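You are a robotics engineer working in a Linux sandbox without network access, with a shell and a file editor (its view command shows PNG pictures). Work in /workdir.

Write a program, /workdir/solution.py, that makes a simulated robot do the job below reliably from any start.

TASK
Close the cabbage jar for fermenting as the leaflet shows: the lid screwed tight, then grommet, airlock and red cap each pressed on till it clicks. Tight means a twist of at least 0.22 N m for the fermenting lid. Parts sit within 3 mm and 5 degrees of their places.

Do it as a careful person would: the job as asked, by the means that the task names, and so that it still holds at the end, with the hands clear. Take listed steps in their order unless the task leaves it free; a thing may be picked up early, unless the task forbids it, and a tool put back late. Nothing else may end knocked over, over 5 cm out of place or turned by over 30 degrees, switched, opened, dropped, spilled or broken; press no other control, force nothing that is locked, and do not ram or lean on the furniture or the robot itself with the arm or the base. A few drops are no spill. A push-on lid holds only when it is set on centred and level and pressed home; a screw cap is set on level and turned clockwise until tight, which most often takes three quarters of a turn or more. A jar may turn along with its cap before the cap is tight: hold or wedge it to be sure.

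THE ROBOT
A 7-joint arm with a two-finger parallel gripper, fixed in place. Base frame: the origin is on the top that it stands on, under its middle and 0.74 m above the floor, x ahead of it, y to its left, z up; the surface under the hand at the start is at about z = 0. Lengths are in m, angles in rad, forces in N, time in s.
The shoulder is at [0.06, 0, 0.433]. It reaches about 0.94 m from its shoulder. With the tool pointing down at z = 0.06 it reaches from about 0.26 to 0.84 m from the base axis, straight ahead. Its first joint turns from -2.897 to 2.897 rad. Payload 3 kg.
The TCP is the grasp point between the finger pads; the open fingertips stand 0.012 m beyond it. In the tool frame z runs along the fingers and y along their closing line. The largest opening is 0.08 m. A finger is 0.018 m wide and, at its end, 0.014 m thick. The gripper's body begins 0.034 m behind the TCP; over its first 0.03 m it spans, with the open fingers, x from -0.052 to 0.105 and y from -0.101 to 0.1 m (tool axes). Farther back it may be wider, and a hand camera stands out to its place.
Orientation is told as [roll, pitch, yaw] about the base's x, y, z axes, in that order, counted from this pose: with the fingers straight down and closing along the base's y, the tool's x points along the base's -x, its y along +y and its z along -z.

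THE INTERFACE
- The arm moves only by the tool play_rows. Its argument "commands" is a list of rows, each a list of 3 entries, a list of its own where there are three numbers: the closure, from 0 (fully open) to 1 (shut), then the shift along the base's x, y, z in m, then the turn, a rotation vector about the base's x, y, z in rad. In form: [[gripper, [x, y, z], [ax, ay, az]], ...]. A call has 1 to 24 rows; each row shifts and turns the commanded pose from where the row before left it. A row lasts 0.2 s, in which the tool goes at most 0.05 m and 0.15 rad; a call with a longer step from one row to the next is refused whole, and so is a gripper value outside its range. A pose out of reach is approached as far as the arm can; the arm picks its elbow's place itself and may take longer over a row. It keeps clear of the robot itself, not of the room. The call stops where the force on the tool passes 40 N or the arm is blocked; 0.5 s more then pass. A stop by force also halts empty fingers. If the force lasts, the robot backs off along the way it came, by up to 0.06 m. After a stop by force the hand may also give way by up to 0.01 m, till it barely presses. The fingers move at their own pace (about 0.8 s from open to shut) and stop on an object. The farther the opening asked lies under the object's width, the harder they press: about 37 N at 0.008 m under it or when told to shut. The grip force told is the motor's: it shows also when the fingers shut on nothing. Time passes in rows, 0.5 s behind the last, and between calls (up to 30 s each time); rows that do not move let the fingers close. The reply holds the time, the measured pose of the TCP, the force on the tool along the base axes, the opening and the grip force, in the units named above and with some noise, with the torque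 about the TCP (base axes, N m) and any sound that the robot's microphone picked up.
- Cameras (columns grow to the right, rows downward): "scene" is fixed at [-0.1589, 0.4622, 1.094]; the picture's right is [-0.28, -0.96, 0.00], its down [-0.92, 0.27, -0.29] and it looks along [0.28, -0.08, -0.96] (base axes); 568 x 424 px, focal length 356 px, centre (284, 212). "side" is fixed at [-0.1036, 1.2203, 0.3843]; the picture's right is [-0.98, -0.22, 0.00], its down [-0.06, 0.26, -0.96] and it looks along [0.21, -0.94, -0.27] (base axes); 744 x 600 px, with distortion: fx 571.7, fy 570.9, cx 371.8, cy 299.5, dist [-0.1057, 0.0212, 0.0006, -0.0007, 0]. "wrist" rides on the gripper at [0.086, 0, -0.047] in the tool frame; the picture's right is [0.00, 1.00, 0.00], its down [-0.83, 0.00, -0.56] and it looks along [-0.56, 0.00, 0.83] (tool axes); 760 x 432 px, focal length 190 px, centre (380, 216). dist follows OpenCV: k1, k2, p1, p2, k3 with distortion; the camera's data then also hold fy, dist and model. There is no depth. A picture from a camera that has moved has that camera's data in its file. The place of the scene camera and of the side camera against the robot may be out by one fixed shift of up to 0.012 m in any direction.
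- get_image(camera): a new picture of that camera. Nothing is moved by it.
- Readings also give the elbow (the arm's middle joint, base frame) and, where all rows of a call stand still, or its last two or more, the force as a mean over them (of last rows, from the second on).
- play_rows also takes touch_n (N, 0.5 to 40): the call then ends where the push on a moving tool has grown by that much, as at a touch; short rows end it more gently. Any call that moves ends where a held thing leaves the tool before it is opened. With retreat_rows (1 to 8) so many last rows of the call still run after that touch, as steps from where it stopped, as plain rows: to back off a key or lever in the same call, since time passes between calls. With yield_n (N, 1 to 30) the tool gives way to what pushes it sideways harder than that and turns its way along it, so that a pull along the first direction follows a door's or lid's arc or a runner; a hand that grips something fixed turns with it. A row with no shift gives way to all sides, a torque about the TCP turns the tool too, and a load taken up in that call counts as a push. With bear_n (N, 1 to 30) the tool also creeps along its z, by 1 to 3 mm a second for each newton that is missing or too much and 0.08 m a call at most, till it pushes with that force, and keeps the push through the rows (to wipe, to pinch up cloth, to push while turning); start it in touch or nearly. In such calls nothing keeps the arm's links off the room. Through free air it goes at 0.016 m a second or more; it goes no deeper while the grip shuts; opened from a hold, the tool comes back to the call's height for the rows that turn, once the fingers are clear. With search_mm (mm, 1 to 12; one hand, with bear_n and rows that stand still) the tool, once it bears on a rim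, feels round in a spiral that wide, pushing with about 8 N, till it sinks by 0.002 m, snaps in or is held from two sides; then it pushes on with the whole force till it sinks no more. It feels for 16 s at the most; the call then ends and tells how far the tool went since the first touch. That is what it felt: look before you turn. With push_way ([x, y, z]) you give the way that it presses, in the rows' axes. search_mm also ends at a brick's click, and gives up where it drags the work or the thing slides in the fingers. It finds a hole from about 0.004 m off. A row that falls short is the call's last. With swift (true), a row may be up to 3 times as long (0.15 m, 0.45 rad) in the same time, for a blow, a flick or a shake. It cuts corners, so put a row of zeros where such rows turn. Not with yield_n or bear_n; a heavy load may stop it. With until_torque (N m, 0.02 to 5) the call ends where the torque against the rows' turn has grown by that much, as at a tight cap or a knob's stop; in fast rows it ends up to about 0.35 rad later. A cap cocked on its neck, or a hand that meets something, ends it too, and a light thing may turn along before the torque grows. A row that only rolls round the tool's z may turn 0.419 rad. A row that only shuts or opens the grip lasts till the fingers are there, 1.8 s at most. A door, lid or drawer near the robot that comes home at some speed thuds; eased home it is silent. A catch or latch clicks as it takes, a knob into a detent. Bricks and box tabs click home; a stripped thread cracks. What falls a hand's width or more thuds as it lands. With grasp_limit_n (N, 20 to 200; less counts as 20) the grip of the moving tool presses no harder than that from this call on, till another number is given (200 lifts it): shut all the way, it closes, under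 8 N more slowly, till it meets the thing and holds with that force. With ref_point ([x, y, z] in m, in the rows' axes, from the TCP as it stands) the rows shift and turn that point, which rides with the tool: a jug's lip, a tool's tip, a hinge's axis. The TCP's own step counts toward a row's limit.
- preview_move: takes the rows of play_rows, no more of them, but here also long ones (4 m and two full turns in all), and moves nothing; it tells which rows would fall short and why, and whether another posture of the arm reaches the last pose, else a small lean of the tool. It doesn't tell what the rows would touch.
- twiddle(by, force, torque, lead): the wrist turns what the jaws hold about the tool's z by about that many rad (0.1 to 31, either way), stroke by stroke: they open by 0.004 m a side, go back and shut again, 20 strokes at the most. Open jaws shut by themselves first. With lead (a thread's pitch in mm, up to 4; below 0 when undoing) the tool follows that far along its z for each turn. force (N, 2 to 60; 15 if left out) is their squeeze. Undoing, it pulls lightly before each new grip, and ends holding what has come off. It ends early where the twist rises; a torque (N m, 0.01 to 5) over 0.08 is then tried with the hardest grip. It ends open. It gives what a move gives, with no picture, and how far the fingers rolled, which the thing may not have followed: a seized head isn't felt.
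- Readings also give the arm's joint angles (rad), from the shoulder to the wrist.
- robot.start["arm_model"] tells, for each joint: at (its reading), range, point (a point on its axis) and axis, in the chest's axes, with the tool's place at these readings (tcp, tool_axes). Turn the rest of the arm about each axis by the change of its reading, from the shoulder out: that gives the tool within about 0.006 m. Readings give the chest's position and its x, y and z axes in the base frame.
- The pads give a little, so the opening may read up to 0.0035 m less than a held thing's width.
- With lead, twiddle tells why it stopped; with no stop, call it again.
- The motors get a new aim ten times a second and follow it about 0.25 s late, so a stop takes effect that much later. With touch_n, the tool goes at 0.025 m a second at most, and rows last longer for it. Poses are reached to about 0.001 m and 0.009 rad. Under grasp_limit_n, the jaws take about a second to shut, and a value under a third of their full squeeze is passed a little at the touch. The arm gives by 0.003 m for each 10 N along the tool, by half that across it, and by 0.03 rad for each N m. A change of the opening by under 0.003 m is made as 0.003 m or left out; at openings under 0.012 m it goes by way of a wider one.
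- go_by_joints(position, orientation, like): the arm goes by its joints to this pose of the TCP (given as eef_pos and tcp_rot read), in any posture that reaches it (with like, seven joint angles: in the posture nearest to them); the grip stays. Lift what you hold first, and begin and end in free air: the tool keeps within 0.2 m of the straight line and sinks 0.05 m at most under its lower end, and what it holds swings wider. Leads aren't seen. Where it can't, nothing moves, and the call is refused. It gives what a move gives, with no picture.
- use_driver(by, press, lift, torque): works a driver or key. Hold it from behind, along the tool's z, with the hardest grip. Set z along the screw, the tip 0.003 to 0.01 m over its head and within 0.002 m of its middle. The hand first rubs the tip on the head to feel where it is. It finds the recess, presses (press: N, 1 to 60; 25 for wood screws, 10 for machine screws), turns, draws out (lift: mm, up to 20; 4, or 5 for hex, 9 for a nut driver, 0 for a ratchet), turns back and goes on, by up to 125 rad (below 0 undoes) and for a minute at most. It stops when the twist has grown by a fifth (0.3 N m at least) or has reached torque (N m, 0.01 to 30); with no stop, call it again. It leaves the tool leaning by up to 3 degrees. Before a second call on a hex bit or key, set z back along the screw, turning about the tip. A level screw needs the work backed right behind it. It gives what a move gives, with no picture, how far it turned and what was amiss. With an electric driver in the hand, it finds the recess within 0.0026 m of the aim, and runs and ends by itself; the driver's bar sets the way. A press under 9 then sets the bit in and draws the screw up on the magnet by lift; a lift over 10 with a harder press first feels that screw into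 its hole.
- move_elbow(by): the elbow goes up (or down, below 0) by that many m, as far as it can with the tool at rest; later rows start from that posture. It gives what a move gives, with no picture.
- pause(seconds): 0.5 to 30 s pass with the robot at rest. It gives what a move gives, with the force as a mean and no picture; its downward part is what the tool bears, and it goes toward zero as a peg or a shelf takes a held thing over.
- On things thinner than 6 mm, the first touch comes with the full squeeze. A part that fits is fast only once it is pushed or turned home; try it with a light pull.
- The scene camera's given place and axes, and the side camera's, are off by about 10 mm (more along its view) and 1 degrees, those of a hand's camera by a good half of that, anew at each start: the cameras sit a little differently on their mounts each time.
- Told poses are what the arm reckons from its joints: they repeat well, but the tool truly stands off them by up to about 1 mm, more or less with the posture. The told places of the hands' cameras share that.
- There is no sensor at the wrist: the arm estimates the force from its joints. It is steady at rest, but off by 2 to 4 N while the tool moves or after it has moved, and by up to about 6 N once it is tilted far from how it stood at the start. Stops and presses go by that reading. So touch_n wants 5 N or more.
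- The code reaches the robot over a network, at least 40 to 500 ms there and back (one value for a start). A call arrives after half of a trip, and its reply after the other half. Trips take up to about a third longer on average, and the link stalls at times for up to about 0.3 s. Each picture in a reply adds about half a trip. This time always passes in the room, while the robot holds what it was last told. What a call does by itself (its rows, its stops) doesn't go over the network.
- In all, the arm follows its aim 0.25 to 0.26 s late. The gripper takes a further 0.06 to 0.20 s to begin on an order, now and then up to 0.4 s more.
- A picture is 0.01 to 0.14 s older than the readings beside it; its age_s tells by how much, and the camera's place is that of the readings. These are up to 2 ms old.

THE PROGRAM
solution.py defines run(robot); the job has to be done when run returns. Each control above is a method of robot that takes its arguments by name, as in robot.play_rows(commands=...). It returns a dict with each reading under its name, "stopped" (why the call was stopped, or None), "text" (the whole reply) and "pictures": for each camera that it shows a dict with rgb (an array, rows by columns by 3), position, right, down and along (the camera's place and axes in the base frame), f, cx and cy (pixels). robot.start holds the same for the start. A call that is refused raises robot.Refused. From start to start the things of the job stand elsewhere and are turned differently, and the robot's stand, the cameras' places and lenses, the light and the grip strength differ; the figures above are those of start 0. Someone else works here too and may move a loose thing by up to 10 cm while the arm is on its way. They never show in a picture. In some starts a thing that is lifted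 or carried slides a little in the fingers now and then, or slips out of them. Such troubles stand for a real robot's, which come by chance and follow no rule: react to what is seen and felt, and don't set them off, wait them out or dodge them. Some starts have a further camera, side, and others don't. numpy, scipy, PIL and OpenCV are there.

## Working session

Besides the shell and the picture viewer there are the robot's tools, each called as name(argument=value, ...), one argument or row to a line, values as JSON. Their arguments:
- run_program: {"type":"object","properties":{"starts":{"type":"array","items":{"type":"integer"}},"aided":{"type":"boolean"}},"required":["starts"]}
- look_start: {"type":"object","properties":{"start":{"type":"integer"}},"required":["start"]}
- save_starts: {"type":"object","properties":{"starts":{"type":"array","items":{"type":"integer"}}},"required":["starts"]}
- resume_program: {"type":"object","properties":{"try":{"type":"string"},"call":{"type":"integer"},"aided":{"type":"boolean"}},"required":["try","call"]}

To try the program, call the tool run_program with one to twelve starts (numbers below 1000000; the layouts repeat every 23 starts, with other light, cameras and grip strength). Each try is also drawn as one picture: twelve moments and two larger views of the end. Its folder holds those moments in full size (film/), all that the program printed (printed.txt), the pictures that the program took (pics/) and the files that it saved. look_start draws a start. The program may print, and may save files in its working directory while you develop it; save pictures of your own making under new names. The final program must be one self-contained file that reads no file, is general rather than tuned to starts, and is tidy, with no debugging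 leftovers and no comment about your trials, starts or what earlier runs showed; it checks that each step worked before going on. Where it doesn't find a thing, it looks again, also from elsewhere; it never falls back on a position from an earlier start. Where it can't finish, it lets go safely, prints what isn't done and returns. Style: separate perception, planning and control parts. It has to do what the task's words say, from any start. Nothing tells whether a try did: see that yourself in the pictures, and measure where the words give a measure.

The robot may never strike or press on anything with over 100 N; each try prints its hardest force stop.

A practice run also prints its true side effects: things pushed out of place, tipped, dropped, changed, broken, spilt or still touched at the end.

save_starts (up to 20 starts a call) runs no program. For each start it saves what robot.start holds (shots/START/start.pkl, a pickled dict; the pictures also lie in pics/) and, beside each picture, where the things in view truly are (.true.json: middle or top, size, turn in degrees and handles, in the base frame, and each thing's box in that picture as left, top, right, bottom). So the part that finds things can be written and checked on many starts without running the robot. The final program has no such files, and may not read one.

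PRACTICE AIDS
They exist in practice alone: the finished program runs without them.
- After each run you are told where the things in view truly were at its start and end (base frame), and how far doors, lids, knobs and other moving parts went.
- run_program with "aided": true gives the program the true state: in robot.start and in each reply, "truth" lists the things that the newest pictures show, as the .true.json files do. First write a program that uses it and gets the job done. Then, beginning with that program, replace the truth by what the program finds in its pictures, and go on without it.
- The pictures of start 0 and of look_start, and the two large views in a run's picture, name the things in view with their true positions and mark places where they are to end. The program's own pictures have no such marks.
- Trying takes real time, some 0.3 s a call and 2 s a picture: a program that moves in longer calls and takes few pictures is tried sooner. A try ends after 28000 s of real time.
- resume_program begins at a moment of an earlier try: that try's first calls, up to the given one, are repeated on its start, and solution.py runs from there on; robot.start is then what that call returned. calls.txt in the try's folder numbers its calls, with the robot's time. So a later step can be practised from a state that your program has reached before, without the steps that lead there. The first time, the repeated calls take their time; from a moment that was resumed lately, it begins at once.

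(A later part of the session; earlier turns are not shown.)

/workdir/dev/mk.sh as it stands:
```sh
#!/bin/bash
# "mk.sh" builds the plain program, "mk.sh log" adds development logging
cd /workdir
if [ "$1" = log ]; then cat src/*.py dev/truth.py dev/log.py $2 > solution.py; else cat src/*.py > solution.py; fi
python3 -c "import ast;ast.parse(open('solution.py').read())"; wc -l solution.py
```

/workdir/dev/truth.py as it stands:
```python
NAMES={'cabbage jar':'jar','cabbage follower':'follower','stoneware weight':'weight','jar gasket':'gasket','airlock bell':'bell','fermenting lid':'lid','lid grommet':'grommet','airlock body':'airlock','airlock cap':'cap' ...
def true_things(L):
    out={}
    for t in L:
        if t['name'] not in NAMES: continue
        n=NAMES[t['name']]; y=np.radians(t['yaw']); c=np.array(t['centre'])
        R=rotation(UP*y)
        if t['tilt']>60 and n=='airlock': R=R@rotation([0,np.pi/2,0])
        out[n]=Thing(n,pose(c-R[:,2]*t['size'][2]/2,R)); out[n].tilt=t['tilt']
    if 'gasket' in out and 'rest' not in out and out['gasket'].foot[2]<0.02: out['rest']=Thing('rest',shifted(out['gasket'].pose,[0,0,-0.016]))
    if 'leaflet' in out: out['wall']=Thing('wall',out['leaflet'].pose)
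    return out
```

```bash
cd /workdir; cat src/b1_view.py | sed -n 40,200p; cat src/b2_find.py src/b3_fit.py
```

```text
class View:
    """One picture of the hand camera."""

    def __init__(self, camera, picture, opening):
        self.camera = camera
        self.opening = opening
        self.tool = camera.told_pose(picture) @ inverse(camera.told_mount)
        self.rgb = cv2.GaussianBlur(picture["rgb"].astype(np.float32), (0, 0), 0.6)
        self.shape = self.rgb.shape[:2]

    @property
    def pose(self):
        return self.tool @ self.camera.mount

    @property
    def eye(self):
        return self.pose[:3, 3]

    def project(self, points):
        return self.camera.pixels(transform(inverse(self.pose), points))

    def unhidden(self, hulls=(), margin=2):
        """1 where the picture shows neither the gripper nor one of the given convex bodies."""
        boxes = [((-0.02, -0.3, -0.08), (0.023, 0.3, -0.0335))]
        for side in (-1, 1):
            for half, inner, outer, low, high in FINGER_BOXES:
                faces = side * (self.opening / 2 + np.array([inner, outer]))
                boxes.append(((-half, faces[0], low), (half, faces[1], high)))
        mask = np.ones(self.shape, np.uint8)
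        for corners in [transform(self.tool, box_corners(box)) for box in boxes] + list(hulls):
            cv2.fillConvexPoly(mask, cv2.convexHull(self._outline(corners)), 0)
        return cv2.erode(mask, np.ones((2 * margin + 1,) * 2), borderValue=0).astype(np.float32)

    def _outline(self, corners):
        """Pixels that span the part of a convex body that lies before the camera."""
        local = transform(inverse(self.pose), corners)
        before, behind = local[local[:, 2] > 0.01], local[local[:, 2] <= 0.01]
        share = (before[:, None, 2:] - 0.01) / (before[:, None, 2:] - behind[:, 2:])
        cuts = (before[:, None] + share * (behind - before[:, None])).reshape(-1, 3)
        pixels = self.camera.pixels(np.vstack([before, cuts]))
        return pixels.round().astype(np.int32) if len(pixels) else np.full((1, 2), -9, np.int32)

    @cached_property
    def beside_gripper(self):
        return self.unhidden()

    @cached_property
    def tints(self):
        """Brightness, redness and blueness of each pixel, as logarithms against the wood around it."""
        colours = np.log(self.rgb + 12) @ np.array([[1 / 3, 1, 0], [1 / 3, -1, -1], [1 / 3, 0, 1]], np.float32)
        small = colours[::6, ::6]
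        wood = self.beside_gripper[::6, ::6] * (small[..., 1] > small[..., 2] + 0.15)
        usual = np.median(small[wood > 0] if wood.any() else small.reshape(-1, 3), axis=0)
        weight = wood * np.exp(-(((small - usual) / (0.45, 0.12, 0.16)) ** 2).sum(-1)).astype(np.float32)
        sums = cv2.GaussianBlur(np.dstack([(small - usual) * weight[..., None], weight]), (0, 0), 7)
        return colours - cv2.resize(usual + sums[..., :3] / (sums[..., 3:] + 0.02), self.shape[::-1])

    def likeness(self, tints):
        """How much of each pixel, from 0 to 1, could be a thing with one of these tints."""
        scale = np.array([0.25, 0.07, 0.05], np.float32)
        seen, likeness = self.tints / scale, np.zeros(self.shape, np.float32)
        for wanted in np.array(tints, np.float32) / scale:
            strength = np.linalg.norm(wanted)
            share = np.clip(seen @ wanted / strength ** 2, 0, 1.5)
            astray = np.linalg.norm(seen - share[..., None] * wanted, axis=-1) / (1 + 0.25 * share * strength)
            likeness = np.maximum(likeness, np.minimum(share / 0.8, 1) * np.exp(-astray ** 2 / 2))
        return likeness

    def from_above(self, image, grid, height):
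        """The image as it falls on a level plane, sampled on a grid."""
        plane = np.array([[grid.step, 0, grid.corner[0]], [0, grid.step, grid.corner[1]], [0, 0, height], [0, 0, 1]])
        homography = self.camera.lens @ (inverse(self.pose) @ plane)[:3]
        return cv2.warpPerspective(image, homography, grid.size, flags=cv2.INTER_LINEAR | cv2.WARP_INVERSE_MAP)

    def steepness(self, grid, height):
        """A weight for each cell: high right under the camera, zero behind it."""
        rays = grid.points(height) - self.eye
        return (rays @ self.pose[:3, 2] > 0.02) * (rays[..., 2] ** 2 / (rays ** 2).sum(-1)) ** 2


# How a thing looks: its tints against the wood, and the heights of its own at which they show best.
LOOKS = {
    "leaflet": ([(0.50, -0.18, 0.17)], (-0.02, 0.02, 0.09, 0.17, 0.245, 0.285)),
    "jar": ([(0.47, -0.21, -0.05)], (0.090,)),
    "lid": ([(-0.05, -0.56, 0.00)], (0.020,)),
    "follower": ([(0.63, -0.19, 0.21)], (0.004,)),
    "cap": ([(-0.12, 0.73, 0.17)], (0.010,)),
    "bell": ([(0.10, -0.56, 0.46)], (0.015, 0.032)),
    "gasket": ([(0.02, 0.28, -0.15)], (0.003,)),
    "rest": ([(0.34, -0.04, -0.04)], (0.003, 0.014)),
    "block": ([(0.34, -0.03, -0.06)], (0.022,)),
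    "weight": ([(-0.14, 0.03, 0.09), (-0.36, 0.14, -0.02)], (0.012,)),
    "airlock": ([(0.55, -0.23, 0.23)], (0.030, 0.060)),
    "grommet": ([(-0.90, -0.17, 0.20)], (0.015,)),
}
STANDS_ON = {("rest", "gasket"), ("gasket", "rest"), ("airlock", "block")}


def hull_of(thing):
    """Points that span a thing."""
    if thing.name in TUBES:
        points = [circle(outer, z, 16) for _, outer, bottom, top in TUBES[thing.name] for z in (bottom, top)]
    elif thing.name == "leaflet":
        points = [leaflet_face(), box_corners(BOXES["leaflet"][0]) * (1, 1, 0)]
    else:
        points = [box_corners(box) for box in BOXES[thing.name]]
    return transform(thing.pose, np.vstack(points))


def lying(name, direction):
    """The pose of a round part that lies on the table with its middle over the origin."""
    axes = rotation(UP * direction) @ rotation([0, np.pi / 2, 0])
    return pose(UP * radius_of(name) - axes[:, 2] * length_of(name) / 2, axes)


def evidence(views, name, grid, heights, hulls):
    """For each height, how much the views agree that the thing's tint fills each cell."""
    totals, weights = np.zeros((2, len(heights)) + grid.x.shape, np.float32)
    for view in views:
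        unhidden = view.unhidden(hulls)
        image = np.dstack([view.likeness(LOOKS[name][0]) * unhidden, unhidden])
        for total, weight, height in zip(totals, weights, heights):
            seen = view.from_above(image, grid, height) * view.steepness(grid, height)[..., None]
            total += seen[..., 0]
            weight += seen[..., 1]
    return totals / (weights + 0.03)


def shows_blue(views, point):
    """Whether the views show the bell's blue at a point, rather than the grey of the airlock's cup."""
    tints = np.vstack([sample(view.tints, view.project(point + circle(0.004, 0, 8))[None])[0] for view in views])
    return np.mean(tints[:, 2] - tints[:, 1]) > 0.85


def cross_sections(thing, points, step):
    """Which points lie in a thing and which just around it; the leaflet counts as its flat face."""
    if thing.name == "leaflet":
        local, (foot, _, corner, ridge) = transform(inverse(thing.pose), points), leaflet_face()
        on_plane = np.abs((local - foot) @ unit(np.cross([1, 0, 0], ridge - foot))) < step
        beyond = np.max([np.abs(local[..., 0]) - corner[0], -local[..., 2], local[..., 2] - corner[2]], axis=0)
        return on_plane & (beyond < 0), on_plane & (beyond > 0) & (beyond < 0.04)
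    distance = thing_distance(points, thing)
    return distance < step / 4, (distance > 0.004) & (distance < 0.004 + max(0.010, 3 * step))


def locate(views, name, stances, grid, others, count=1):
    """The best places for a thing in one of the given stances, each with a score up to 1.

    A place scores where the thing's tint fills its cross section and ends around it.
    """
    upright = stances[0][2, 2] > 0.5
    heights = stances[0][2, 3] + np.array(LOOKS[name][1] if upright else [0.0])
    hulls = [hull_of(other) for other in others] + [box_corners(box) for box in STAND_BOXES]
    layers = evidence(views, name, grid, heights, hulls)
    extent = max(np.hypot(*hull_of(Thing(name, stance))[:, :2].T).max() for stance in stances)
    window = Grid((0, 0), extent + 0.004 + max(0.010, 4 * grid.step), grid.step)
    best, best_stance = np.zeros(grid.x.shape), np.zeros(grid.x.shape, int)
    for number, stance in enumerate(stances):
        inside, around = cross_sections(Thing(name, stance), np.array([window.points(h) for h in heights]), grid.step)
        kernels = inside / inside.sum() - around / around.sum()
        scores = sum(cv2.filter2D(layer, -1, kernel) for layer, kernel in zip(layers, kernels))
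        if name == "leaflet":
            scores *= grid.points(0) @ stance[:3, 1] > 0.3
        best_stance[scores > best] = number
        best = np.maximum(best, scores)
    best *= (np.hypot(grid.x, grid.y) < FARTHEST) & (stand_distance(grid.points(0.05)) > 0.01)
    places = []
    for _ in range(count):
        cell = np.unravel_index(np.argmax(best), best.shape)
        places.append((Thing(name, shifted(stances[best_stance[cell]], grid.points(0)[cell])), float(best[cell])))
        best *= np.hypot(grid.x - grid.x[cell], grid.y - grid.y[cell]) > extent
    return places
NO_FREEDOM = np.zeros((0, 6))
SLIDING = np.diag([0.01, 0.01, 0, 0, 0, 0])[:2]
SLIDING_AND_SINKING = np.diag([0.01, 0.01, 0.003, 0, 0, 0])[:3]
SLIDING_AND_TURNING = np.diag([0.01, 0.01, 0, 0, 0, 0.15])[[0, 1, 5]]
LEANING = np.diag([0.01, 0.01, 0.002, 0.08, 0.08, 0.08])
TUMBLING = np.diag([0.01, 0.01, 0.01, 0.3, 0.3, 0.3])
MOUNT_FREEDOM = np.diag([0.006] * 3 + [0.012] * 3)


def sample(image, pixels):
    return cv2.remap(image, pixels.astype(np.float32), None, cv2.INTER_CUBIC if image.ndim == 3 else cv2.INTER_NEAREST)


def edges_of(name, eye, spacing):
    """Points on a thing's edges and outline as seen from an eye, with their directions, in its own axes."""
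    points, directions, segments = [], [], []
    for inner, outer, bottom, top in TUBES.get(name, ()):
        for radius in filter(None, (inner, outer)):
            for height in (bottom, top):
                points.append(circle(radius, height, int(np.clip(2 * np.pi * radius / spacing, 10, 60))))
                directions.append(unit(np.cross(UP, points[-1])))
        for side in (-1, 1):
            angle = np.arctan2(eye[1], eye[0]) + side * np.arccos(min(outer / np.hypot(*eye[:2]), 1))
            segments.append([outer * heading(angle) + UP * height for height in (bottom, top)])
    if name == "leaflet":
        segments = list(zip(leaflet_face(), np.roll(leaflet_face(), 1, axis=0)))
    for box in BOXES.get(name, ()) if name != "leaflet" else ():
        corners = box_corners(box)
        segments += [(a, b) for i, a in enumerate(corners) for b in corners[:i] if np.count_nonzero(a - b) == 1]
    for a, b in segments:
        count = int(min(np.linalg.norm(b - a) / spacing, 16))
        points.append(a + np.outer((np.arange(count) + 0.5) / max(count, 1), b - a))
        directions.append(np.tile(unit(b - a), (count, 1)))
    return np.vstack(points), np.vstack(directions)


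def in_sight(points, eye, things):
    """Which points no thing hides from the eye."""
    rays = points[:, None] + unit(eye - points)[:, None] * np.geomspace(0.0015, 0.3, 26)[:, None]
    rays = np.where(np.linalg.norm(rays - points[:, None], axis=-1, keepdims=True)
                    < np.linalg.norm(eye - points, axis=-1)[:, None, None], rays, eye)
    distances = [stand_distance(rays)] + [thing_distance(rays, replace(thing, doubt=0)) for thing in things]
    return np.min(distances, axis=(0, 2)) > -0.0002


@dataclass
class Match:
    """Edge points of a thing, in its own axes, and the lines on which one picture shows them."""
    view: View
    points: np.ndarray
    normals: np.ndarray
    offsets: np.ndarray
    weights: np.ndarray
    tolerances: np.ndarray

    def misses(self, thing_pose):
        return (self.view.project(transform(thing_pose, self.points)) * self.normals).sum(1) - self.offsets


def match_edges(view, thing, others, reach):
    """Looks across each visible edge of a thing for the nearest strong change of colour."""
    pixel_size = np.linalg.norm(view.eye - thing.middle) / view.camera.lens[0, 0]
    eye = np.linalg.solve(thing.squash, transform(inverse(thing.pose), view.eye))
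    points, directions = edges_of(thing.name, eye, 2.5 * pixel_size)
    unsquashed = transform(thing.pose, points)
    points, directions = points @ thing.squash, directions @ thing.squash
    placed = transform(thing.pose, points)
    pixels = view.project(placed)
    along = unit(view.project(transform(thing.pose, points + 1e-4 * directions)) - pixels)
    depths = (placed - view.eye) @ view.pose[:3, 2]
    keep = (sample(view.beside_gripper, pixels[None])[0] > 0) & (depths > 0.02)
    keep[keep] = in_sight(unsquashed[keep], view.eye, [thing, *others])
    if keep.sum() < 8:
        return None
    points, pixels, along = points[keep], pixels[keep], along[keep]
    normals = along[:, ::-1] * (1, -1)
    spread = float(np.clip(reach / pixel_size, 0.9, 9))
    steps = 0.5 * np.arange(-int(5 * spread) - 3, int(5 * spread) + 4)
    line = pixels[:, None] + steps[:, None] * normals[:, None]
    colours = np.mean([sample(view.rgb, line + aside * along[:, None]) for aside in (-1, 0, 1)], axis=0)
    change = np.gradient(colours, axis=1) / (colours.mean((1, 2), keepdims=True) + 30)
    change = np.linalg.norm(change - 0.5 * change.mean(2, keepdims=True), axis=2)
    before, middle, after = change[:, :-2], change[:, 1:-1], change[:, 2:]
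    appeal = (middle >= np.maximum(before, after)) * middle * np.exp(-(steps[1:-1] / spread) ** 2 / 2)
    best = np.arange(len(points)), appeal.argmax(1)
    bend = np.minimum((before - 2 * middle + after)[best], -1e-6)
    found = steps[1:-1][best[1]] + 0.25 * (before - after)[best] / bend
    weights = (appeal[best] > 0) * middle[best] ** 2 / (middle[best] ** 2 + 0.03 ** 2)
    offsets = (pixels * normals).sum(1) + np.where(weights > 0, found, 0)
    tolerances = np.maximum(0.0005 * view.camera.lens[0, 0] / depths[keep], 1)
    return Match(view, points, normals, offsets, weights, tolerances)


def turned_about(thing, point, turn):
    return replace(thing, pose=pose(point, turn) @ pose(-point) @ thing.pose)


def nudged(thing, nudge):
    """A thing shifted and turned about its middle; a nudge is a shift and a rotation vector."""
    motion = pose(thing.middle + nudge[:3], rotation(nudge[3:])) @ pose(-thing.middle)
    return replace(thing, pose=motion @ thing.pose)


def fit(views, things, freedom, others=(), reach=0.005, jointly=False, camera_freedom=NO_FREEDOM):
    """Moves things, and the camera on its mount, until their edges lie on those in the pictures.

    A freedom has one row for each way of moving: a nudge of the size that may be expected.
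    Returns the things and, for each, the share of its edges that the pictures confirm (NaN if it is hidden).
    """
    camera, first_correction = views[0].camera, views[0].camera.correction
    split = len(freedom) * (1 if jointly else len(things))

    def apply(amounts):
        nudge = amounts[split:] @ camera_freedom
        camera.correction = first_correction @ pose(nudge[:3], rotation(nudge[3:]))
        rows = np.resize(amounts[:split], (len(things), len(freedom)))
        return [nudged(thing, row @ freedom) for thing, row in zip(things, rows)]

    def misses(amounts):
        return np.concatenate([match.misses(moved[i].pose) for moved in [apply(amounts)] for i, match in matches])

    amounts = np.zeros(split + len(camera_freedom))
    for spread in np.geomspace(reach, 0.0004, 7):
        moved = apply(amounts)
        matches = [(i, match_edges(view, thing, [*others, *moved[:i], *moved[i + 1:]], spread))
                   for i, thing in enumerate(moved) for view in views]
        matches = [(i, match) for i, match in matches if match]
        if not matches:
            return list(things), np.full(len(things), np.nan)
        trust = np.concatenate([match.weights * min(1, 25 / len(match.weights)) for _, match in matches])
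        slopes = np.array([misses(amounts + step) for step in 0.01 * np.eye(len(amounts))])
        miss = misses(amounts)
        slopes, step = (slopes - miss) / 0.01, 0 * amounts
        for _ in range(6):
            left = miss + step @ slopes
            scale = max(0.4, np.median(np.abs(left)))
            weighted = slopes * trust / (scale ** 2 + left ** 2 / 2) / (1 + (left / scale / 3) ** 2)
            step = -np.linalg.solve(weighted @ slopes.T + np.eye(len(amounts)), weighted @ miss + amounts)
        amounts = amounts + step
    moved = apply(amounts)
    confirmed, counts = np.zeros((2, len(things)))
    for i, match in matches:
        confirmed[i] += match.weights @ (np.abs(match.misses(moved[i].pose)) < match.tolerances)
        counts[i] += len(match.weights)
    return moved, confirmed / np.where(counts > 0, counts + 1, np.nan)
```

```bash
cd /workdir; cat src/b4_scene.py; sed -n 1,18p src/c_views.py
```

```text
WHOLE_TABLE = Grid((0.4, 0), 0.95, 0.004)


def stances_of(name):
    """The ways in which a thing may rest on the table: lists of poses, each with its freedom."""
    if name in BOXES:
        angles = np.radians(np.arange(0, 360 if name == "leaflet" else 180, 5))
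        return [([pose(axes=rotation(UP * angle)) for angle in angles], SLIDING_AND_TURNING)]
    on_side = [lying(name, angle) for angle in np.radians(np.arange(0, 360, 10))], SLIDING_AND_TURNING
    standing = [pose()], SLIDING
    return {"airlock": [on_side, ([pose(UP * BLOCK_HOLE_FLOOR)], LEANING)],
            "gasket": [([pose(UP * REST_HEIGHT)], SLIDING), standing]}.get(name, [standing])


def freedom_at_rest(thing):
    steepness = abs(thing.axis[2])
    return SLIDING if steepness > 0.9999 else SLIDING_AND_TURNING if steepness < 0.01 else LEANING / 2


def freedom_in_hand(tool, load):
    """A held part may sink between the pads and swing about their closing line; the gasket may also droop.

    The outlines of cap and bell tell too little of a small swing to measure it.
    """
    across, closing, along = tool[:3, :3].T
    turns = [0.06 * closing] * (load.name not in HOLLOW) + [0.1 * across] * (load.name == "gasket")
    rows = [np.r_[shift, 0, 0, 0] for shift in (0.001 * across, 0.0006 * closing, 0.002 * along, 0.004 * UP)]
    return np.array(rows + [np.r_[np.cross(turn, load.middle - tool[:3, 3]), turn] for turn in turns])


def as_gripped(load, tool, opening):
    """A held part as it looks: jaws on its flange make the rubber grommet narrower along their closing line."""
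    closing = unit(tool[:3, 1] @ load.pose[:3, :3] * (1, 1, 0))
    narrowing = max(1 - opening / 0.0235, 0) if load.name == "grommet" and tool[:3, 2] @ load.axis < 0 else 0
    return replace(load, squash=np.eye(3) - narrowing * np.outer(closing, closing))


def squared_up(load, tool):
    """A gripped part as the closing pads leave it: if it lay askew to them, they turn it on the table."""
    if not 0.1 < abs(load.axis @ tool[:3, 1]) < 0.8:
        return load
    closing = unit(tool[:3, 1] * (1, 1, 0))
    return turned_about(load, tool[:3, 3], turn_onto(load.axis, load.axis - closing * (load.axis @ closing)))


def rivals_in_hand(tool, load):
    """Poses into which a held part may have swung or slid."""
    across, closing, _ = tool[:3, :3].T
    turns = [angle * closing for angle in (-0.4, -0.2, 0.2, 0.4)]
    slides = [-0.009 * UP]
    if load.name == "gasket":
        turns += [angle * across for angle in (-0.5, -0.35, -0.2, 0.2, 0.35, 0.5)]
    elif not stands_upright(load):
        slides += [way * load.axis for way in (-0.018, -0.009, 0.009, 0.018)]
    return ([turned_about(load, tool[:3, 3], rotation(turn)) for turn in turns]
            + [replace(load, pose=shifted(load.pose, slide)) for slide in slides])


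def end_for_end(thing):
    """A round part turned over, with its top section where that was."""
    _, _, bottom, top = TUBES[thing.name][-1]
    return replace(thing, pose=thing.pose @ pose(UP * (bottom + top), rotation([0, np.pi, 0])))


def rivals_of(thing):
    """Starting poses for a fit: the given one, and those that are easily taken for it."""
    if thing.name == "jar":
        return [thing] + [replace(thing, pose=shifted(thing.pose, step)) for step in circle(0.01, 0, 6)]
    if thing.name == "airlock" and tilt_of(thing.pose) > 1:
        return [thing, end_for_end(thing)]
    return [thing]


def facing(view, thing):
    """How squarely a view looks at a round part's top end: 1 from over it, 0 edge on, -1 from under it."""
    return unit(view.eye - transform(thing.pose, UP * length_of(thing.name))) @ thing.axis


def is_measurable(view, thing, others):
    """Whether other things leave enough of a thing in sight; small flat parts must not be seen edge on."""
    edge_on = thing.name in ("grommet", "cap") and abs(facing(view, thing)) < 0.2
    return in_sight(hull_of(thing), view.eye, others).mean() >= 0.5 and not edge_on


def tint_shown(views, thing, others):
    """How much of a round part's tint the views show where each of its sections should be."""
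    likenesses, shares = [view.likeness(LOOKS[thing.name][0]) for view in views], []
    for inner, outer, bottom, top in TUBES[thing.name]:
        points, seen = transform(thing.pose, circle((inner + outer) / 2, (bottom + top) / 2, 36)), []
        for view, likeness in zip(views, likenesses):
            pixels = view.project(points)[None]
            keep = (sample(view.beside_gripper, pixels)[0] > 0) & in_sight(points, view.eye, others)
            seen.extend(sample(likeness, pixels)[0][keep])
        shares.append(np.mean(seen) if seen else 0.5)
    return float(np.mean(shares))


def best_fit(views, starts, freedom, others, reach, favour=0.06):
    """Of several fits the one whose edges and tint agree best, and how well its edges are confirmed.

    The first start is the likeliest, so another has to beat it by the favour.
    """
    fits = []
    for start in starts:
        (thing,), (confirmed,) = fit(views, [start], freedom, others, reach)
        confirmed = float(np.nan_to_num(confirmed))
        tint = tint_shown(views, thing, others) if len(starts) > 1 and thing.name != "jar" else 0
        sunk = max(-hull_of(thing)[:, 2].min() - 0.003, 0)
        fits.append((confirmed + tint - 50 * sunk + favour * (not fits), thing, confirmed))
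    return max(fits, key=lambda entry: entry[0])[1:]


def find(views, name, grid, others, stances=None, least=0.35):
    """The likeliest pose of a thing within a grid, or None if nothing there looks like it."""
    others = [other for other in others if other.name != "wall"]
    covers = [other for other in others if (name, other.name) not in STANDS_ON]
    found, reach = [], max(0.006, 3 * grid.step - 0.004)
    for poses, freedom in stances or stances_of(name):
        places = locate(views, name, poses, grid, covers, count=3)
        for thing, score in places:
            if score > max(0.15, 0.6 * places[0][1]):
                thing, confirmed = best_fit(views, rivals_of(thing), freedom, others, reach, favour=0)
                found += [(score + confirmed, thing)] * bool(confirmed > least)
    return max(found, key=lambda entry: entry[0])[1] if found else None


def find_near(views, expected, others):
    """A part that is on the jar about where it is expected, perhaps askew or too high, or None."""
    if expected.name == "bell":
        top = expected.foot + UP * length_of("bell")
        if not shows_blue(views, top + UP * 0.022):
            return expected if shows_blue(views, top + UP * 0.002) else None
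        expected = nudged(expected, np.r_[UP * 0.028, 0, 0, 0])
    thing, confirmed = best_fit(views, [expected], LEANING / 2, others, 0.005)
    if confirmed < 0.55 or (expected.name == "gasket" and tint_shown(views, thing, others) < 0.6):
        starts = [thing] + [nudged(expected, np.r_[UP * higher, 0, 0, 0]) for higher in (0.008, 0.016)]
        starts += [nudged(expected, np.r_[UP * 0.012, lean]) for lean in circle(0.2, 0, 6)]
        thing, confirmed = best_fit(views, starts, LEANING * 1.5, others, 0.010)
    return thing if confirmed > 0.35 and tint_shown(views, thing, []) > 0.15 else None


def unevenness(view, thing):
    """How much the light varies from the middle of a part's top end outward: hardly at all if that end is closed."""
    rings = [circle(share * radius_of(thing.name), length_of(thing.name), 24) for share in np.linspace(0.2, 0.7, 11)]
    light = np.log(sample(view.rgb, view.project(transform(thing.pose, rings))).max(2) + 12)
    return np.median(np.ptp(light, axis=0))


def right_way_round(views, thing):
    """A cap or bell, whose two ends have the same outline, with its closed end as its top."""
    seen = max(thing, end_for_end(thing), key=lambda choice: max(facing(view, choice) for view in views))
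    is_open = any(unevenness(view, seen) > 0.13 for view in views if facing(view, seen) > 0.6)
    return end_for_end(seen) if is_open else seen


def landings_of(name):
    """Lists of poses about which a part may have come to rest: on the table, or on top of other things."""
    stances = stances_of(name)[0][0] if name == "airlock" else [pose()]
    landings = [[shifted(stance, UP * lift) for stance in stances] for lift in (0, 0.012, 0.024, 0.036, 0.155, 0.170)]
    return landings + [[pose(UP * BLOCK_HOLE_FLOOR)]] * (name == "airlock")


def tumbles_of(thing):
    """Starting poses for a fit that cover all the ways in which a part may have landed."""
    if thing.name == "airlock":
        return rivals_of(thing) + [nudged(thing, np.r_[0, 0, 0, turn]) for turn in circle(0.4, 0, 4)]
    tilts = (0.4, 0.8) if radius_of(thing.name) > 0.04 else (0.5, 1.1, 1.6, 2.1, np.pi)
    turns = [turn for tilt in tilts for turn in circle(tilt, 0, 1 + int(7.5 * np.sin(tilt)))]
    return [thing] + [nudged(thing, np.r_[0, 0, 0, turn]) for turn in turns]


def levelled(views, thing, confirmed, others):
    """A fitted part as it would stand or lie flat on the table, unless that suits the views clearly less."""
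    axis = max((UP, -UP, unit(thing.axis * (1, 1, 0))), key=lambda axis: axis @ thing.axis)
    flat = nudged(thing, np.r_[0, 0, 0, rotation_vector(turn_onto(thing.axis, axis))])
    height = radius_of(thing.name) if axis[2] == 0 else length_of(thing.name) / 2
    flat = nudged(flat, np.r_[0, 0, height - flat.middle[2], 0, 0, 0])
    (flat,), (flat_confirmed,) = fit(views, [flat], freedom_at_rest(flat), others, 0.004)
    return flat if flat_confirmed > confirmed - 0.08 and abs(height - thing.middle[2]) < 0.005 else thing


def find_fallen(views, name, grid, others):
    """A part in any pose, on the table or on top of other things, or None."""
    others = [other for other in others if other.name not in (name, "wall")]
    covers = [other for other in others if other.name == "leaflet"]
    places = [place for stances in landings_of(name) for place in locate(views, name, stances, grid, covers, 2)]
    places.sort(key=lambda place: -place[1])
    tried = []
    for rough, score in places:
        alike = [other for other in tried if stands_upright(other) == stands_upright(rough)]
        if score > max(0.15, 0.5 * places[0][1]) and all(distance_aside(rough, other) > 0.03 for other in alike):
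            tried.append(rough)
            thing, confirmed = best_fit(views, tumbles_of(rough), TUMBLING, others, 0.008, favour=0.03)
            if confirmed > 0.35 and confirmed + score + tint_shown(views, thing, others) > 1.7:
                return levelled(views, thing, confirmed, others)
    return None


def calibrate(views):
    """Corrects the camera's mount so that all views agree on the plainest parts; tells if they do."""
    (jar, _), = locate(views, "jar", [pose()], WHOLE_TABLE, [])
    located = [locate(views, name, [pose()], WHOLE_TABLE, [jar])[0] for name in ("lid", "follower", "cap", "bell")]
    marks = [thing for thing, score in located if score > 0.3]
    for reach in (0.012, 0.003) if marks else ():
        marks, confirmed = fit(views, marks, SLIDING, [jar], reach, camera_freedom=MOUNT_FREEDOM)
    return bool(marks) and (confirmed > 0.45).sum() >= 2


def sketch_table(views):
    """Rough places of the plainest things, enough to know where to look and what to keep clear of."""
    things = {}
    for name in ("leaflet", "jar", "lid", "follower", "cap", "gasket"):
        (thing, score), = locate(views, name, stances_of(name)[0][0], Grid((0.4, 0), 0.95, 0.008), [])
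        if score > 0.25:
            things[name] = replace(thing, doubt=0.02)
    if "leaflet" in things:
        things["wall"] = Thing("wall", things["leaflet"].pose)
    return things


def read_table(views):
    """Everything that the views show of the job, by name."""
    things = {}
    for name in LOOKS:
        if name == "leaflet":
            grid = Grid((0.4, 0), 0.95, 0.01)
        elif name == "rest" and "gasket" in things:
            grid = Grid(things["gasket"].foot, 0.11, 0.004)
        else:
            grid = WHOLE_TABLE
        thing = find(views, name, grid, things.values())
        if thing:
            things[name] = thing
    if "leaflet" in things:
        things["wall"] = Thing("wall", things["leaflet"].pose)
    return things


def bearing_of(point):
    return float(np.arctan2(point[1], point[0]))


def plan_view(planner, bearing, reach, height, yaw, lean, opening):
    """Ranked moves to look from about a given place; higher or nearer ones serve where that is not free."""
    places = [(heading(bearing) * (reach + pull * (EASY_REACH - reach)) + UP * (height + higher), 10 * higher + pull)
              for higher in (0, 0.04, 0.08, 0.14) for pull in (0, 0.5, 1)]
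    return planner.rank([Move(leaning_tool(place, bearing + np.radians(yaw), np.radians(lean)), opening, cost=cost)
                         for place, cost in places])


def plan_panorama(planner, first_bearing, opening):
    """Views from high up all round the front of the robot, beginning on the side where the hand is."""
    bearings = np.radians([-80, -40, 0, 40, 80]) * (1 if first_bearing < 0 else -1)
    return [plan_view(planner, bearing, 0.42, 0.42, 0, -22, opening) for bearing in bearings]
```

```bash
cd /workdir; dev/mk.sh; python3 /tmp/lint.py; grep -n "truth\|open(\|pickle\|import " solution.py; cp solution.py dev/final_a.py
```

```text
1999 solution.py
once: []
unused in evidence ['total', 'weight']
no docstring: ['thing_distance', 'run', '__init__', '__init__', '__init__']
blank runs [] tight defs [')\nclass Thing', '=\n\nclass Camera', 's\nclass Match', '=\n\nclass Kinematics', ')\nclass Move', ')\nclass Handling', ')\nclass Hold', '=\n\nclass Setback', '=\n\nclass Workplace']
13:from contextlib import suppress
14:from dataclasses import dataclass, field, replace
15:from functools import cached_property
16:from itertools import pairwise, product
18:import cv2
19:import numpy as np
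20:from scipy.spatial.transform import Rotation
```

run_program(
  starts=[200,201,202,203,204,205,206,207,208,209,210,211],
)

```text
start 200: the program ran to its end; ended at 1373 s after 625 calls; force stops 1, the hardest at 40 N; side effects: none; picture: runs/068_start200/film.png
truly, at the start (base frame, m): cabbage jar middle [0.343, -0.195, 0.075], turned -14.0 degrees; cabbage follower middle [0.261, 0.049, 0.023], turned -170.0 degrees; stoneware weight middle [0.204, 0.201, 0.014], turned 27.0 degrees; jar gasket middle [0.545, 0.02, 0.018], turned -124.0 degrees; airlock bell middle [0.24, -0.548, 0.018], turned 114.0 degrees; fermenting lid middle [0.32, -0.435, 0.019], turned 101.0 degrees; lid grommet middle [0.208, -0.247, 0.009], turned 110.0 degrees; airlock body middle [0.187, -0.56, 0.018], turned 2.0 degrees; airlock cap middle [0.489, -0.538, 0.006], turned -121.0 degrees; gasket rest middle [0.545, 0.02, 0.008], turned -124.0 degrees
truly, at the end (base frame, m): cabbage jar middle [0.316, -0.185, 0.075], turned -149.0 degrees; cabbage follower middle [0.316, -0.186, 0.115], turned 30.0 degrees; stoneware weight middle [0.316, -0.186, 0.111], turned 85.0 degrees; jar gasket middle [0.317, -0.186, 0.132], turned 38.0 degrees; airlock bell middle [0.317, -0.186, 0.208], turned 144.0 degrees; fermenting lid middle [0.316, -0.185, 0.153], turned 167.0 degrees; lid grommet middle [0.316, -0.185, 0.171], turned -152.0 degrees; airlock body middle [0.316, -0.185, 0.201], turned -175.0 degrees; airlock cap middle [0.317, -0.185, 0.239], turned 61.0 degrees
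weight: it is not in the hand
lid: it does not get tight
The jar is closed.

start 201: the program ran to its end; ended at 984 s after 623 calls; force stops 0; side effects: none; picture: runs/068_start201/film.png
truly, at the start (base frame, m): cabbage jar middle [0.429, -0.361, 0.075], turned 61.0 degrees; cabbage follower middle [0.119, -0.214, 0.023], turned 66.0 degrees; stoneware weight middle [0.276, 0.079, 0.014], turned -121.0 degrees; jar gasket middle [0.449, -0.117, 0.018], turned -65.0 degrees; airlock bell middle [0.371, -0.75, 0.018], turned -100.0 degrees; fermenting lid middle [0.365, -0.599, 0.019], turned -85.0 degrees; lid grommet middle [0.217, -0.352, 0.009], turned -7.0 degrees; airlock body middle [0.18, -0.44, 0.018], turned 43.0 degrees; airlock cap middle [0.136, -0.652, 0.006], turned 8.0 degrees; airlock block middle [0.15, -0.487, 0.012], turned -59.0 degrees
truly, at the end (base frame, m): cabbage jar middle [0.428, -0.361, 0.075], turned 57.0 degrees; cabbage follower middle [0.429, -0.36, 0.115], turned 105.0 degrees; stoneware weight middle [0.429, -0.359, 0.111], turned 13.0 degrees; jar gasket middle [0.428, -0.361, 0.132], turned -49.0 degrees; airlock bell middle [0.429, -0.362, 0.208], turned 100.0 degrees; fermenting lid middle [0.428, -0.361, 0.153], turned 61.0 degrees; lid grommet middle [0.428, -0.361, 0.171], turned -13.0 degrees; airlock body middle [0.428, -0.361, 0.201], turned -36.0 degrees; airlock cap middle [0.429, -0.361, 0.239], turned -93.0 degrees; gasket rest middle [0.449, -0.117, 0.008], turned -65.0 degrees
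follower: it is not where it was
The jar is closed.

start 202: the program ran to its end; ended at 478 s after 266 calls; force stops 0; side effects: none; picture: runs/068_start202/film.png
truly, at the start (base frame, m): cabbage jar middle [0.353, -0.09, 0.075], turned 144.0 degrees; cabbage follower middle [0.565, 0.129, 0.023], turned -103.0 degrees; stoneware weight middle [0.473, 0.311, 0.014], turned -81.0 degrees; jar gasket middle [0.691, -0.084, 0.018], turned -166.0 degrees; airlock bell middle [0.028, -0.218, 0.018], turned -110.0 degrees; fermenting lid middle [0.281, -0.303, 0.019], turned 110.0 degrees; lid grommet middle [0.459, -0.227, 0.009], turned 1.0 degrees; airlock body middle [0.326, 0.128, 0.018], turned 148.0 degrees; airlock cap middle [0.067, -0.322, 0.006], turned -3.0 degrees; gasket rest middle [0.691, -0.084, 0.008], turned -166.0 degrees; airlock block middle [0.177, -0.191, 0.012], turned -135.0 degrees
truly, at the end (base frame, m): cabbage jar middle [0.353, -0.09, 0.075], turned 144.0 degrees; cabbage follower middle [0.353, -0.09, 0.115], turned -133.0 degrees; stoneware weight middle [0.354, -0.089, 0.111], turned -139.0 degrees; jar gasket middle [0.691, -0.084, 0.018], turned -166.0 degrees; airlock bell middle [0.028, -0.218, 0.018], turned -110.0 degrees; fermenting lid middle [0.281, -0.303, 0.019], turned 110.0 degrees; lid grommet middle [0.459, -0.227, 0.009], turned 1.0 degrees; airlock body middle [0.326, 0.128, 0.018], turned 148.0 degrees; airlock cap middle [0.067, -0.322, 0.006], turned -3.0 degrees; airlock block middle [0.177, -0.191, 0.012], turned -135.0 degrees
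weight: it does not sit right
weight: the hand met something on its way down
weight: the hand met something on its way down
weight: the hand met something on its way down
weight: the hand met something on its way down
weight: the hand met something on its way down
weight: the hand met something on its way down
weight: the hand met something on its way down
Stopped: the weight did not get to its place. Not done: weight, gasket, lid, grommet, airlock, bell, cap.

start 203: the program ran to its end; ended at 795 s after 506 calls; force stops 0; side effects: none; picture: runs/068_start203/film.png
truly, at the start (base frame, m): cabbage jar middle [0.315, 0.314, 0.075], turned -93.0 degrees; cabbage follower middle [0.116, 0.279, 0.023], turned 26.0 degrees; stoneware weight middle [0.186, 0.509, 0.014], turned 169.0 degrees; jar gasket middle [0.359, 0.58, 0.018], turned -70.0 degrees; airlock bell middle [0.479, -0.129, 0.018], turned -89.0 degrees; fermenting lid middle [0.504, 0.356, 0.019], turned 87.0 degrees; lid grommet middle [0.484, -0.028, 0.009], turned -43.0 degrees; airlock body middle [0.327, 0.143, 0.018], turned 9.0 degrees; airlock cap middle [0.46, -0.062, 0.006], turned 99.0 degrees; airlock block middle [0.232, 0.088, 0.012], turned -110.0 degrees
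truly, at the end (base frame, m): cabbage jar middle [0.315, 0.314, 0.075], turned -96.0 degrees; cabbage follower middle [0.316, 0.315, 0.115], turned -7.0 degrees; stoneware weight middle [0.316, 0.315, 0.111], turned -24.0 degrees; jar gasket middle [0.315, 0.315, 0.132], turned 145.0 degrees; airlock bell middle [0.313, 0.313, 0.208], turned 30.0 degrees; fermenting lid middle [0.315, 0.314, 0.153], turned 175.0 degrees; lid grommet middle [0.315, 0.314, 0.171], turned 112.0 degrees; airlock body middle [0.315, 0.314, 0.201], turned 174.0 degrees; airlock cap middle [0.315, 0.314, 0.239], turned -20.0 degrees; airlock block middle [0.232, 0.088, 0.012], turned -110.0 degrees
The jar is closed.

start 204: the program ran to its end; ended at 893 s after 544 calls; force stops 0; side effects: none; picture: runs/068_start204/film.png
truly, at the start (base frame, m): cabbage jar middle [0.384, 0.086, 0.075], turned -84.0 degrees; cabbage follower middle [0.231, 0.268, 0.023], turned -147.0 degrees; stoneware weight middle [0.238, 0.513, 0.014], turned -165.0 degrees; jar gasket middle [0.444, 0.363, 0.018], turned -51.0 degrees; airlock bell middle [0.249, -0.266, 0.018], turned -43.0 degrees; fermenting lid middle [0.402, -0.11, 0.019], turned -124.0 degrees; lid grommet middle [0.36, -0.256, 0.009], turned -103.0 degrees; airlock body middle [0.244, 0.103, 0.018], turned -162.0 degrees; airlock cap middle [0.395, -0.325, 0.006], turned 140.0 degrees; airlock block middle [0.26, -0.11, 0.012], turned -90.0 degrees; sauerkraut leaflet middle [0.621, -0.236, 0.133], turned -88.0 degrees
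truly, at the end (base frame, m): cabbage jar middle [0.382, 0.086, 0.075], turned -95.0 degrees; cabbage follower middle [0.382, 0.086, 0.115], turned 152.0 degrees; stoneware weight middle [0.381, 0.086, 0.111], turned 134.0 degrees; jar gasket middle [0.382, 0.086, 0.132], turned -101.0 degrees; airlock bell middle [0.383, 0.087, 0.208], turned 27.0 degrees; fermenting lid middle [0.382, 0.086, 0.153], turned 75.0 degrees; lid grommet middle [0.382, 0.086, 0.171], turned -47.0 degrees; airlock body middle [0.382, 0.086, 0.201], turned 20.0 degrees; airlock cap middle [0.382, 0.086, 0.239], turned -160.0 degrees; airlock block middle [0.26, -0.11, 0.012], turned -90.0 degrees
gasket: it has slipped out of the fingers
grommet: it has slipped out of the fingers
The jar is closed.

start 205: the program ran to its end; ended at 833 s after 511 calls; force stops 0; side effects: none; picture: runs/068_start205/film.png
truly, at the start (base frame, m): cabbage jar middle [0.12, 0.424, 0.075], turned 45.0 degrees; cabbage follower middle [0.339, 0.545, 0.023], turned 152.0 degrees; stoneware weight middle [0.106, 0.779, 0.014], turned -63.0 degrees; jar gasket middle [0.338, 0.778, 0.018], turned -74.0 degrees; airlock bell middle [0.369, 0.012, 0.018], turned -138.0 degrees; fermenting lid middle [0.37, 0.26, 0.019], turned -90.0 degrees; lid grommet middle [0.268, 0.109, 0.009], turned -78.0 degrees; airlock body middle [0.278, 0.399, 0.018], turned 73.0 degrees; airlock cap middle [0.343, 0.128, 0.006], turned 89.0 degrees; airlock block middle [0.21, 0.24, 0.012], turned -90.0 degrees
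truly, at the end (base frame, m): cabbage jar middle [0.12, 0.423, 0.075], turned 42.0 degrees; cabbage follower middle [0.12, 0.423, 0.115], turned -102.0 degrees; stoneware weight middle [0.12, 0.423, 0.111], turned 105.0 degrees; jar gasket middle [0.119, 0.423, 0.132], turned 57.0 degrees; airlock bell middle [0.12, 0.422, 0.208], turned -57.0 degrees; fermenting lid middle [0.12, 0.423, 0.153], turned -113.0 degrees; lid grommet middle [0.12, 0.423, 0.171], turned -32.0 degrees; airlock body middle [0.12, 0.423, 0.201], turned 80.0 degrees; airlock cap middle [0.12, 0.423, 0.239], turned 91.0 degrees; airlock block middle [0.21, 0.24, 0.012], turned -90.0 degrees
follower: it is not in the hand
The jar is closed.

start 206: the program ran to its end; ended at 523 s after 297 calls; force stops 0; side effects: none; picture: runs/068_start206/film.png
truly, at the start (base frame, m): cabbage jar middle [0.318, 0.411, 0.075], turned 141.0 degrees; cabbage follower middle [0.17, 0.616, 0.023], turned 3.0 degrees; stoneware weight middle [0.125, 0.786, 0.014], turned 39.0 degrees; jar gasket middle [0.331, 0.691, 0.018], turned -93.0 degrees; airlock bell middle [0.184, 0.395, 0.018], turned 24.0 degrees; fermenting lid middle [0.289, 0.176, 0.019], turned -6.0 degrees; lid grommet middle [0.289, -0.029, 0.009], turned -55.0 degrees; airlock body middle [0.08, 0.394, 0.018], turned -138.0 degrees; airlock cap middle [0.313, 0.042, 0.006], turned 154.0 degrees; sauerkraut leaflet middle [0.563, 0.142, 0.133], turned -90.0 degrees; airlock block middle [0.16, 0.19, 0.012], turned -90.0 degrees
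truly, at the end (base frame, m): cabbage jar middle [0.318, 0.411, 0.075], turned 141.0 degrees; cabbage follower middle [0.318, 0.411, 0.115], turned -127.0 degrees; stoneware weight middle [0.164, 0.869, 0.014], turned 43.0 degrees; jar gasket middle [0.331, 0.691, 0.018], turned -93.0 degrees; airlock bell middle [0.184, 0.395, 0.018], turned 24.0 degrees; fermenting lid middle [0.289, 0.176, 0.019], turned -6.0 degrees; lid grommet middle [0.289, -0.029, 0.009], turned -55.0 degrees; airlock body middle [0.08, 0.394, 0.018], turned -138.0 degrees; airlock cap middle [0.313, 0.042, 0.006], turned 154.0 degrees; airlock block middle [0.16, 0.19, 0.012], turned -90.0 degrees
weight: it is not in the hand
weight: the arm finds no way there
weight: the arm finds no way there
weight: the arm finds no way there
weight: the arm finds no way there
weight: the arm finds no way there
weight: the arm finds no way there
weight: the arm finds no way there
Stopped: the weight did not get to its place. Not done: weight, gasket, lid, grommet, airlock, bell, cap.

start 207: the program ran to its end; ended at 837 s after 515 calls; force stops 0; side effects: none; picture: runs/068_start207/film.png
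truly, at the start (base frame, m): cabbage jar middle [0.301, 0.401, 0.075], turned 179.0 degrees; cabbage follower middle [0.205, 0.611, 0.023], turned 84.0 degrees; stoneware weight middle [-0.009, 0.607, 0.014], turned -89.0 degrees; jar gasket middle [0.4, 0.6, 0.018], turned -111.0 degrees; airlock bell middle [0.295, -0.019, 0.018], turned 96.0 degrees; fermenting lid middle [0.376, 0.231, 0.019], turned -98.0 degrees; lid grommet middle [0.155, 0.397, 0.009], turned -143.0 degrees; airlock body middle [0.192, -0.027, 0.018], turned 5.0 degrees; airlock cap middle [0.155, 0.293, 0.006], turned -43.0 degrees; sauerkraut leaflet middle [0.585, 0.156, 0.133], turned -87.0 degrees; airlock block middle [0.21, 0.14, 0.012], turned -90.0 degrees; gasket rest middle [0.4, 0.6, 0.008], turned -111.0 degrees
truly, at the end (base frame, m): cabbage jar middle [0.301, 0.401, 0.075], turned 175.0 degrees; cabbage follower middle [0.301, 0.401, 0.115], turned 11.0 degrees; stoneware weight middle [0.301, 0.401, 0.111], turned -153.0 degrees; jar gasket middle [0.301, 0.401, 0.132], turned -3.0 degrees; airlock bell middle [0.298, 0.4, 0.208], turned 156.0 degrees; fermenting lid middle [0.301, 0.401, 0.153], turned 8.0 degrees; lid grommet middle [0.301, 0.401, 0.171], turned 32.0 degrees; airlock body middle [0.301, 0.401, 0.201], turned 48.0 degrees; airlock cap middle [0.301, 0.401, 0.237], turned -65.0 degrees; airlock block middle [0.21, 0.14, 0.012], turned -90.0 degrees
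The jar is closed.

start 208: the program ran to its end; ended at 1316 s after 660 calls; force stops 0; side effects: none; picture: runs/068_start208/film.png
truly, at the start (base frame, m): cabbage jar middle [0.383, 0.254, 0.075], turned 30.0 degrees; cabbage follower middle [0.68, 0.282, 0.023], turned -153.0 degrees; stoneware weight middle [0.711, 0.522, 0.014], turned -83.0 degrees; jar gasket middle [0.768, 0.095, 0.018], turned -128.0 degrees; airlock bell middle [0.329, -0.219, 0.018], turned -61.0 degrees; fermenting lid middle [0.497, -0.05, 0.019], turned -173.0 degrees; lid grommet middle [0.301, -0.158, 0.009], turned 38.0 degrees; airlock body middle [0.575, 0.158, 0.018], turned -15.0 degrees; airlock cap middle [0.427, -0.173, 0.006], turned -139.0 degrees; sauerkraut leaflet middle [0.516, -0.338, 0.133], turned -137.0 degrees; airlock block middle [0.318, 0.021, 0.012], turned -135.0 degrees
truly, at the end (base frame, m): cabbage jar middle [0.382, 0.251, 0.075], turned 25.0 degrees; cabbage follower middle [0.383, 0.251, 0.115], turned 13.0 degrees; stoneware weight middle [0.384, 0.25, 0.111], turned 70.0 degrees; jar gasket middle [0.382, 0.25, 0.132], turned 143.0 degrees; airlock bell middle [0.383, 0.249, 0.208], turned 169.0 degrees; fermenting lid middle [0.382, 0.251, 0.153], turned 154.0 degrees; lid grommet middle [0.382, 0.25, 0.171], turned 108.0 degrees; airlock body middle [0.382, 0.25, 0.201], turned 51.0 degrees; airlock cap middle [0.382, 0.25, 0.237], turned -10.0 degrees; airlock block middle [0.318, 0.021, 0.012], turned -135.0 degrees
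follower: it is not where it was
weight: it has slipped out of the fingers
gasket: it is not seen between the fingers
gasket: it met something above the jar
The jar is closed.

start 209: the program ran to its end; ended at 1148 s after 613 calls; force stops 0; side effects: none; picture: runs/068_start209/film.png
truly, at the start (base frame, m): cabbage jar middle [0.416, -0.09, 0.075], turned 156.0 degrees; cabbage follower middle [0.578, 0.126, 0.023], turned 92.0 degrees; stoneware weight middle [0.196, 0.075, 0.014], turned -142.0 degrees; jar gasket middle [0.34, 0.185, 0.018], turned -61.0 degrees; airlock bell middle [0.699, -0.471, 0.018], turned 60.0 degrees; fermenting lid middle [0.714, -0.143, 0.019], turned -30.0 degrees; lid grommet middle [0.67, -0.371, 0.009], turned 143.0 degrees; airlock body middle [0.829, -0.305, 0.018], turned -45.0 degrees; airlock cap middle [0.621, -0.052, 0.006], turned -153.0 degrees; gasket rest middle [0.34, 0.185, 0.008], turned -61.0 degrees
truly, at the end (base frame, m): cabbage jar middle [0.415, -0.09, 0.075], turned 154.0 degrees; cabbage follower middle [0.414, -0.089, 0.115], turned -31.0 degrees; stoneware weight middle [0.415, -0.09, 0.111], turned 104.0 degrees; jar gasket middle [0.414, -0.089, 0.132], turned 169.0 degrees; airlock bell middle [0.699, -0.471, 0.018], turned 60.0 degrees; fermenting lid middle [0.415, -0.09, 0.153], turned 53.0 degrees; lid grommet middle [0.415, -0.09, 0.171], turned 144.0 degrees; airlock body middle [0.829, -0.305, 0.018], turned -45.0 degrees; airlock cap middle [0.621, -0.052, 0.006], turned -153.0 degrees
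weight: the hand met something on its way down
airlock: it is not where it was
airlock: it is not where it was
airlock: it is not where it was
airlock: it is not where it was
airlock: it is not where it was
airlock: it is not where it was
airlock: it is not where it was
airlock: it is not where it was
Stopped: the airlock did not get to its place. Not done: airlock, bell, cap.

start 210: the program ran to its end; ended at 1049 s after 676 calls; force stops 0; side effects: none; picture: runs/068_start210/film.png
truly, at the start (base frame, m): cabbage jar middle [0.681, 0.118, 0.075], turned -72.0 degrees; cabbage follower middle [0.537, 0.405, 0.023], turned 116.0 degrees; stoneware weight middle [0.715, 0.531, 0.014], turned 38.0 degrees; jar gasket middle [0.774, 0.381, 0.018], turned -140.0 degrees; airlock bell middle [0.459, 0.191, 0.018], turned -114.0 degrees; fermenting lid middle [0.49, 0.021, 0.019], turned -134.0 degrees; lid grommet middle [0.446, 0.319, 0.009], turned -89.0 degrees; airlock body middle [0.195, 0.122, 0.018], turned -79.0 degrees; airlock cap middle [0.358, -0.115, 0.006], turned 122.0 degrees; sauerkraut leaflet middle [0.503, -0.266, 0.133], turned -138.0 degrees; airlock block middle [0.318, 0.092, 0.012], turned -135.0 degrees
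truly, at the end (base frame, m): cabbage jar middle [0.681, 0.118, 0.075], turned -74.0 degrees; cabbage follower middle [0.681, 0.118, 0.115], turned -24.0 degrees; stoneware weight middle [0.682, 0.117, 0.111], turned -77.0 degrees; jar gasket middle [0.681, 0.118, 0.132], turned -144.0 degrees; airlock bell middle [0.681, 0.118, 0.208], turned 175.0 degrees; fermenting lid middle [0.681, 0.118, 0.153], turned 68.0 degrees; lid grommet middle [0.681, 0.118, 0.171], turned -154.0 degrees; airlock body middle [0.681, 0.118, 0.201], turned 134.0 degrees; airlock cap middle [0.681, 0.118, 0.237], turned -68.0 degrees; airlock block middle [0.318, 0.092, 0.012], turned -135.0 degrees
follower: it has slipped out of the fingers
follower: it has slipped out of the fingers
The jar is closed.

start 211: the program ran to its end; ended at 1076 s after 634 calls; force stops 0; side effects: none; picture: runs/068_start211/film.png
truly, at the start (base frame, m): cabbage jar middle [0.424, 0.144, 0.075], turned 98.0 degrees; cabbage follower middle [0.197, 0.18, 0.023], turned -114.0 degrees; stoneware weight middle [0.251, 0.387, 0.014], turned -7.0 degrees; jar gasket middle [0.473, 0.382, 0.018], turned -70.0 degrees; airlock bell middle [0.223, -0.32, 0.018], turned 30.0 degrees; fermenting lid middle [0.407, -0.058, 0.019], turned 52.0 degrees; lid grommet middle [0.368, -0.192, 0.009], turned -51.0 degrees; airlock body middle [0.21, 0.044, 0.018], turned -62.0 degrees; airlock cap middle [0.286, -0.247, 0.006], turned 24.0 degrees; airlock block middle [0.26, -0.11, 0.012], turned -90.0 degrees; sauerkraut leaflet middle [0.644, -0.053, 0.133], turned -89.0 degrees
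truly, at the end (base frame, m): cabbage jar middle [0.423, 0.144, 0.075], turned 93.0 degrees; cabbage follower middle [0.423, 0.144, 0.115], turned -75.0 degrees; stoneware weight middle [0.423, 0.145, 0.111], turned 59.0 degrees; jar gasket middle [0.423, 0.144, 0.132], turned -94.0 degrees; airlock bell middle [0.424, 0.145, 0.208], turned -177.0 degrees; fermenting lid middle [0.423, 0.144, 0.153], turned 29.0 degrees; lid grommet middle [0.423, 0.144, 0.171], turned -66.0 degrees; airlock body middle [0.423, 0.144, 0.201], turned 12.0 degrees; airlock cap middle [0.423, 0.144, 0.237], turned -45.0 degrees; sauerkraut leaflet middle [0.644, -0.053, 0.133], turned -89.0 degrees
grommet: it is not in the hand
The jar is closed.
```

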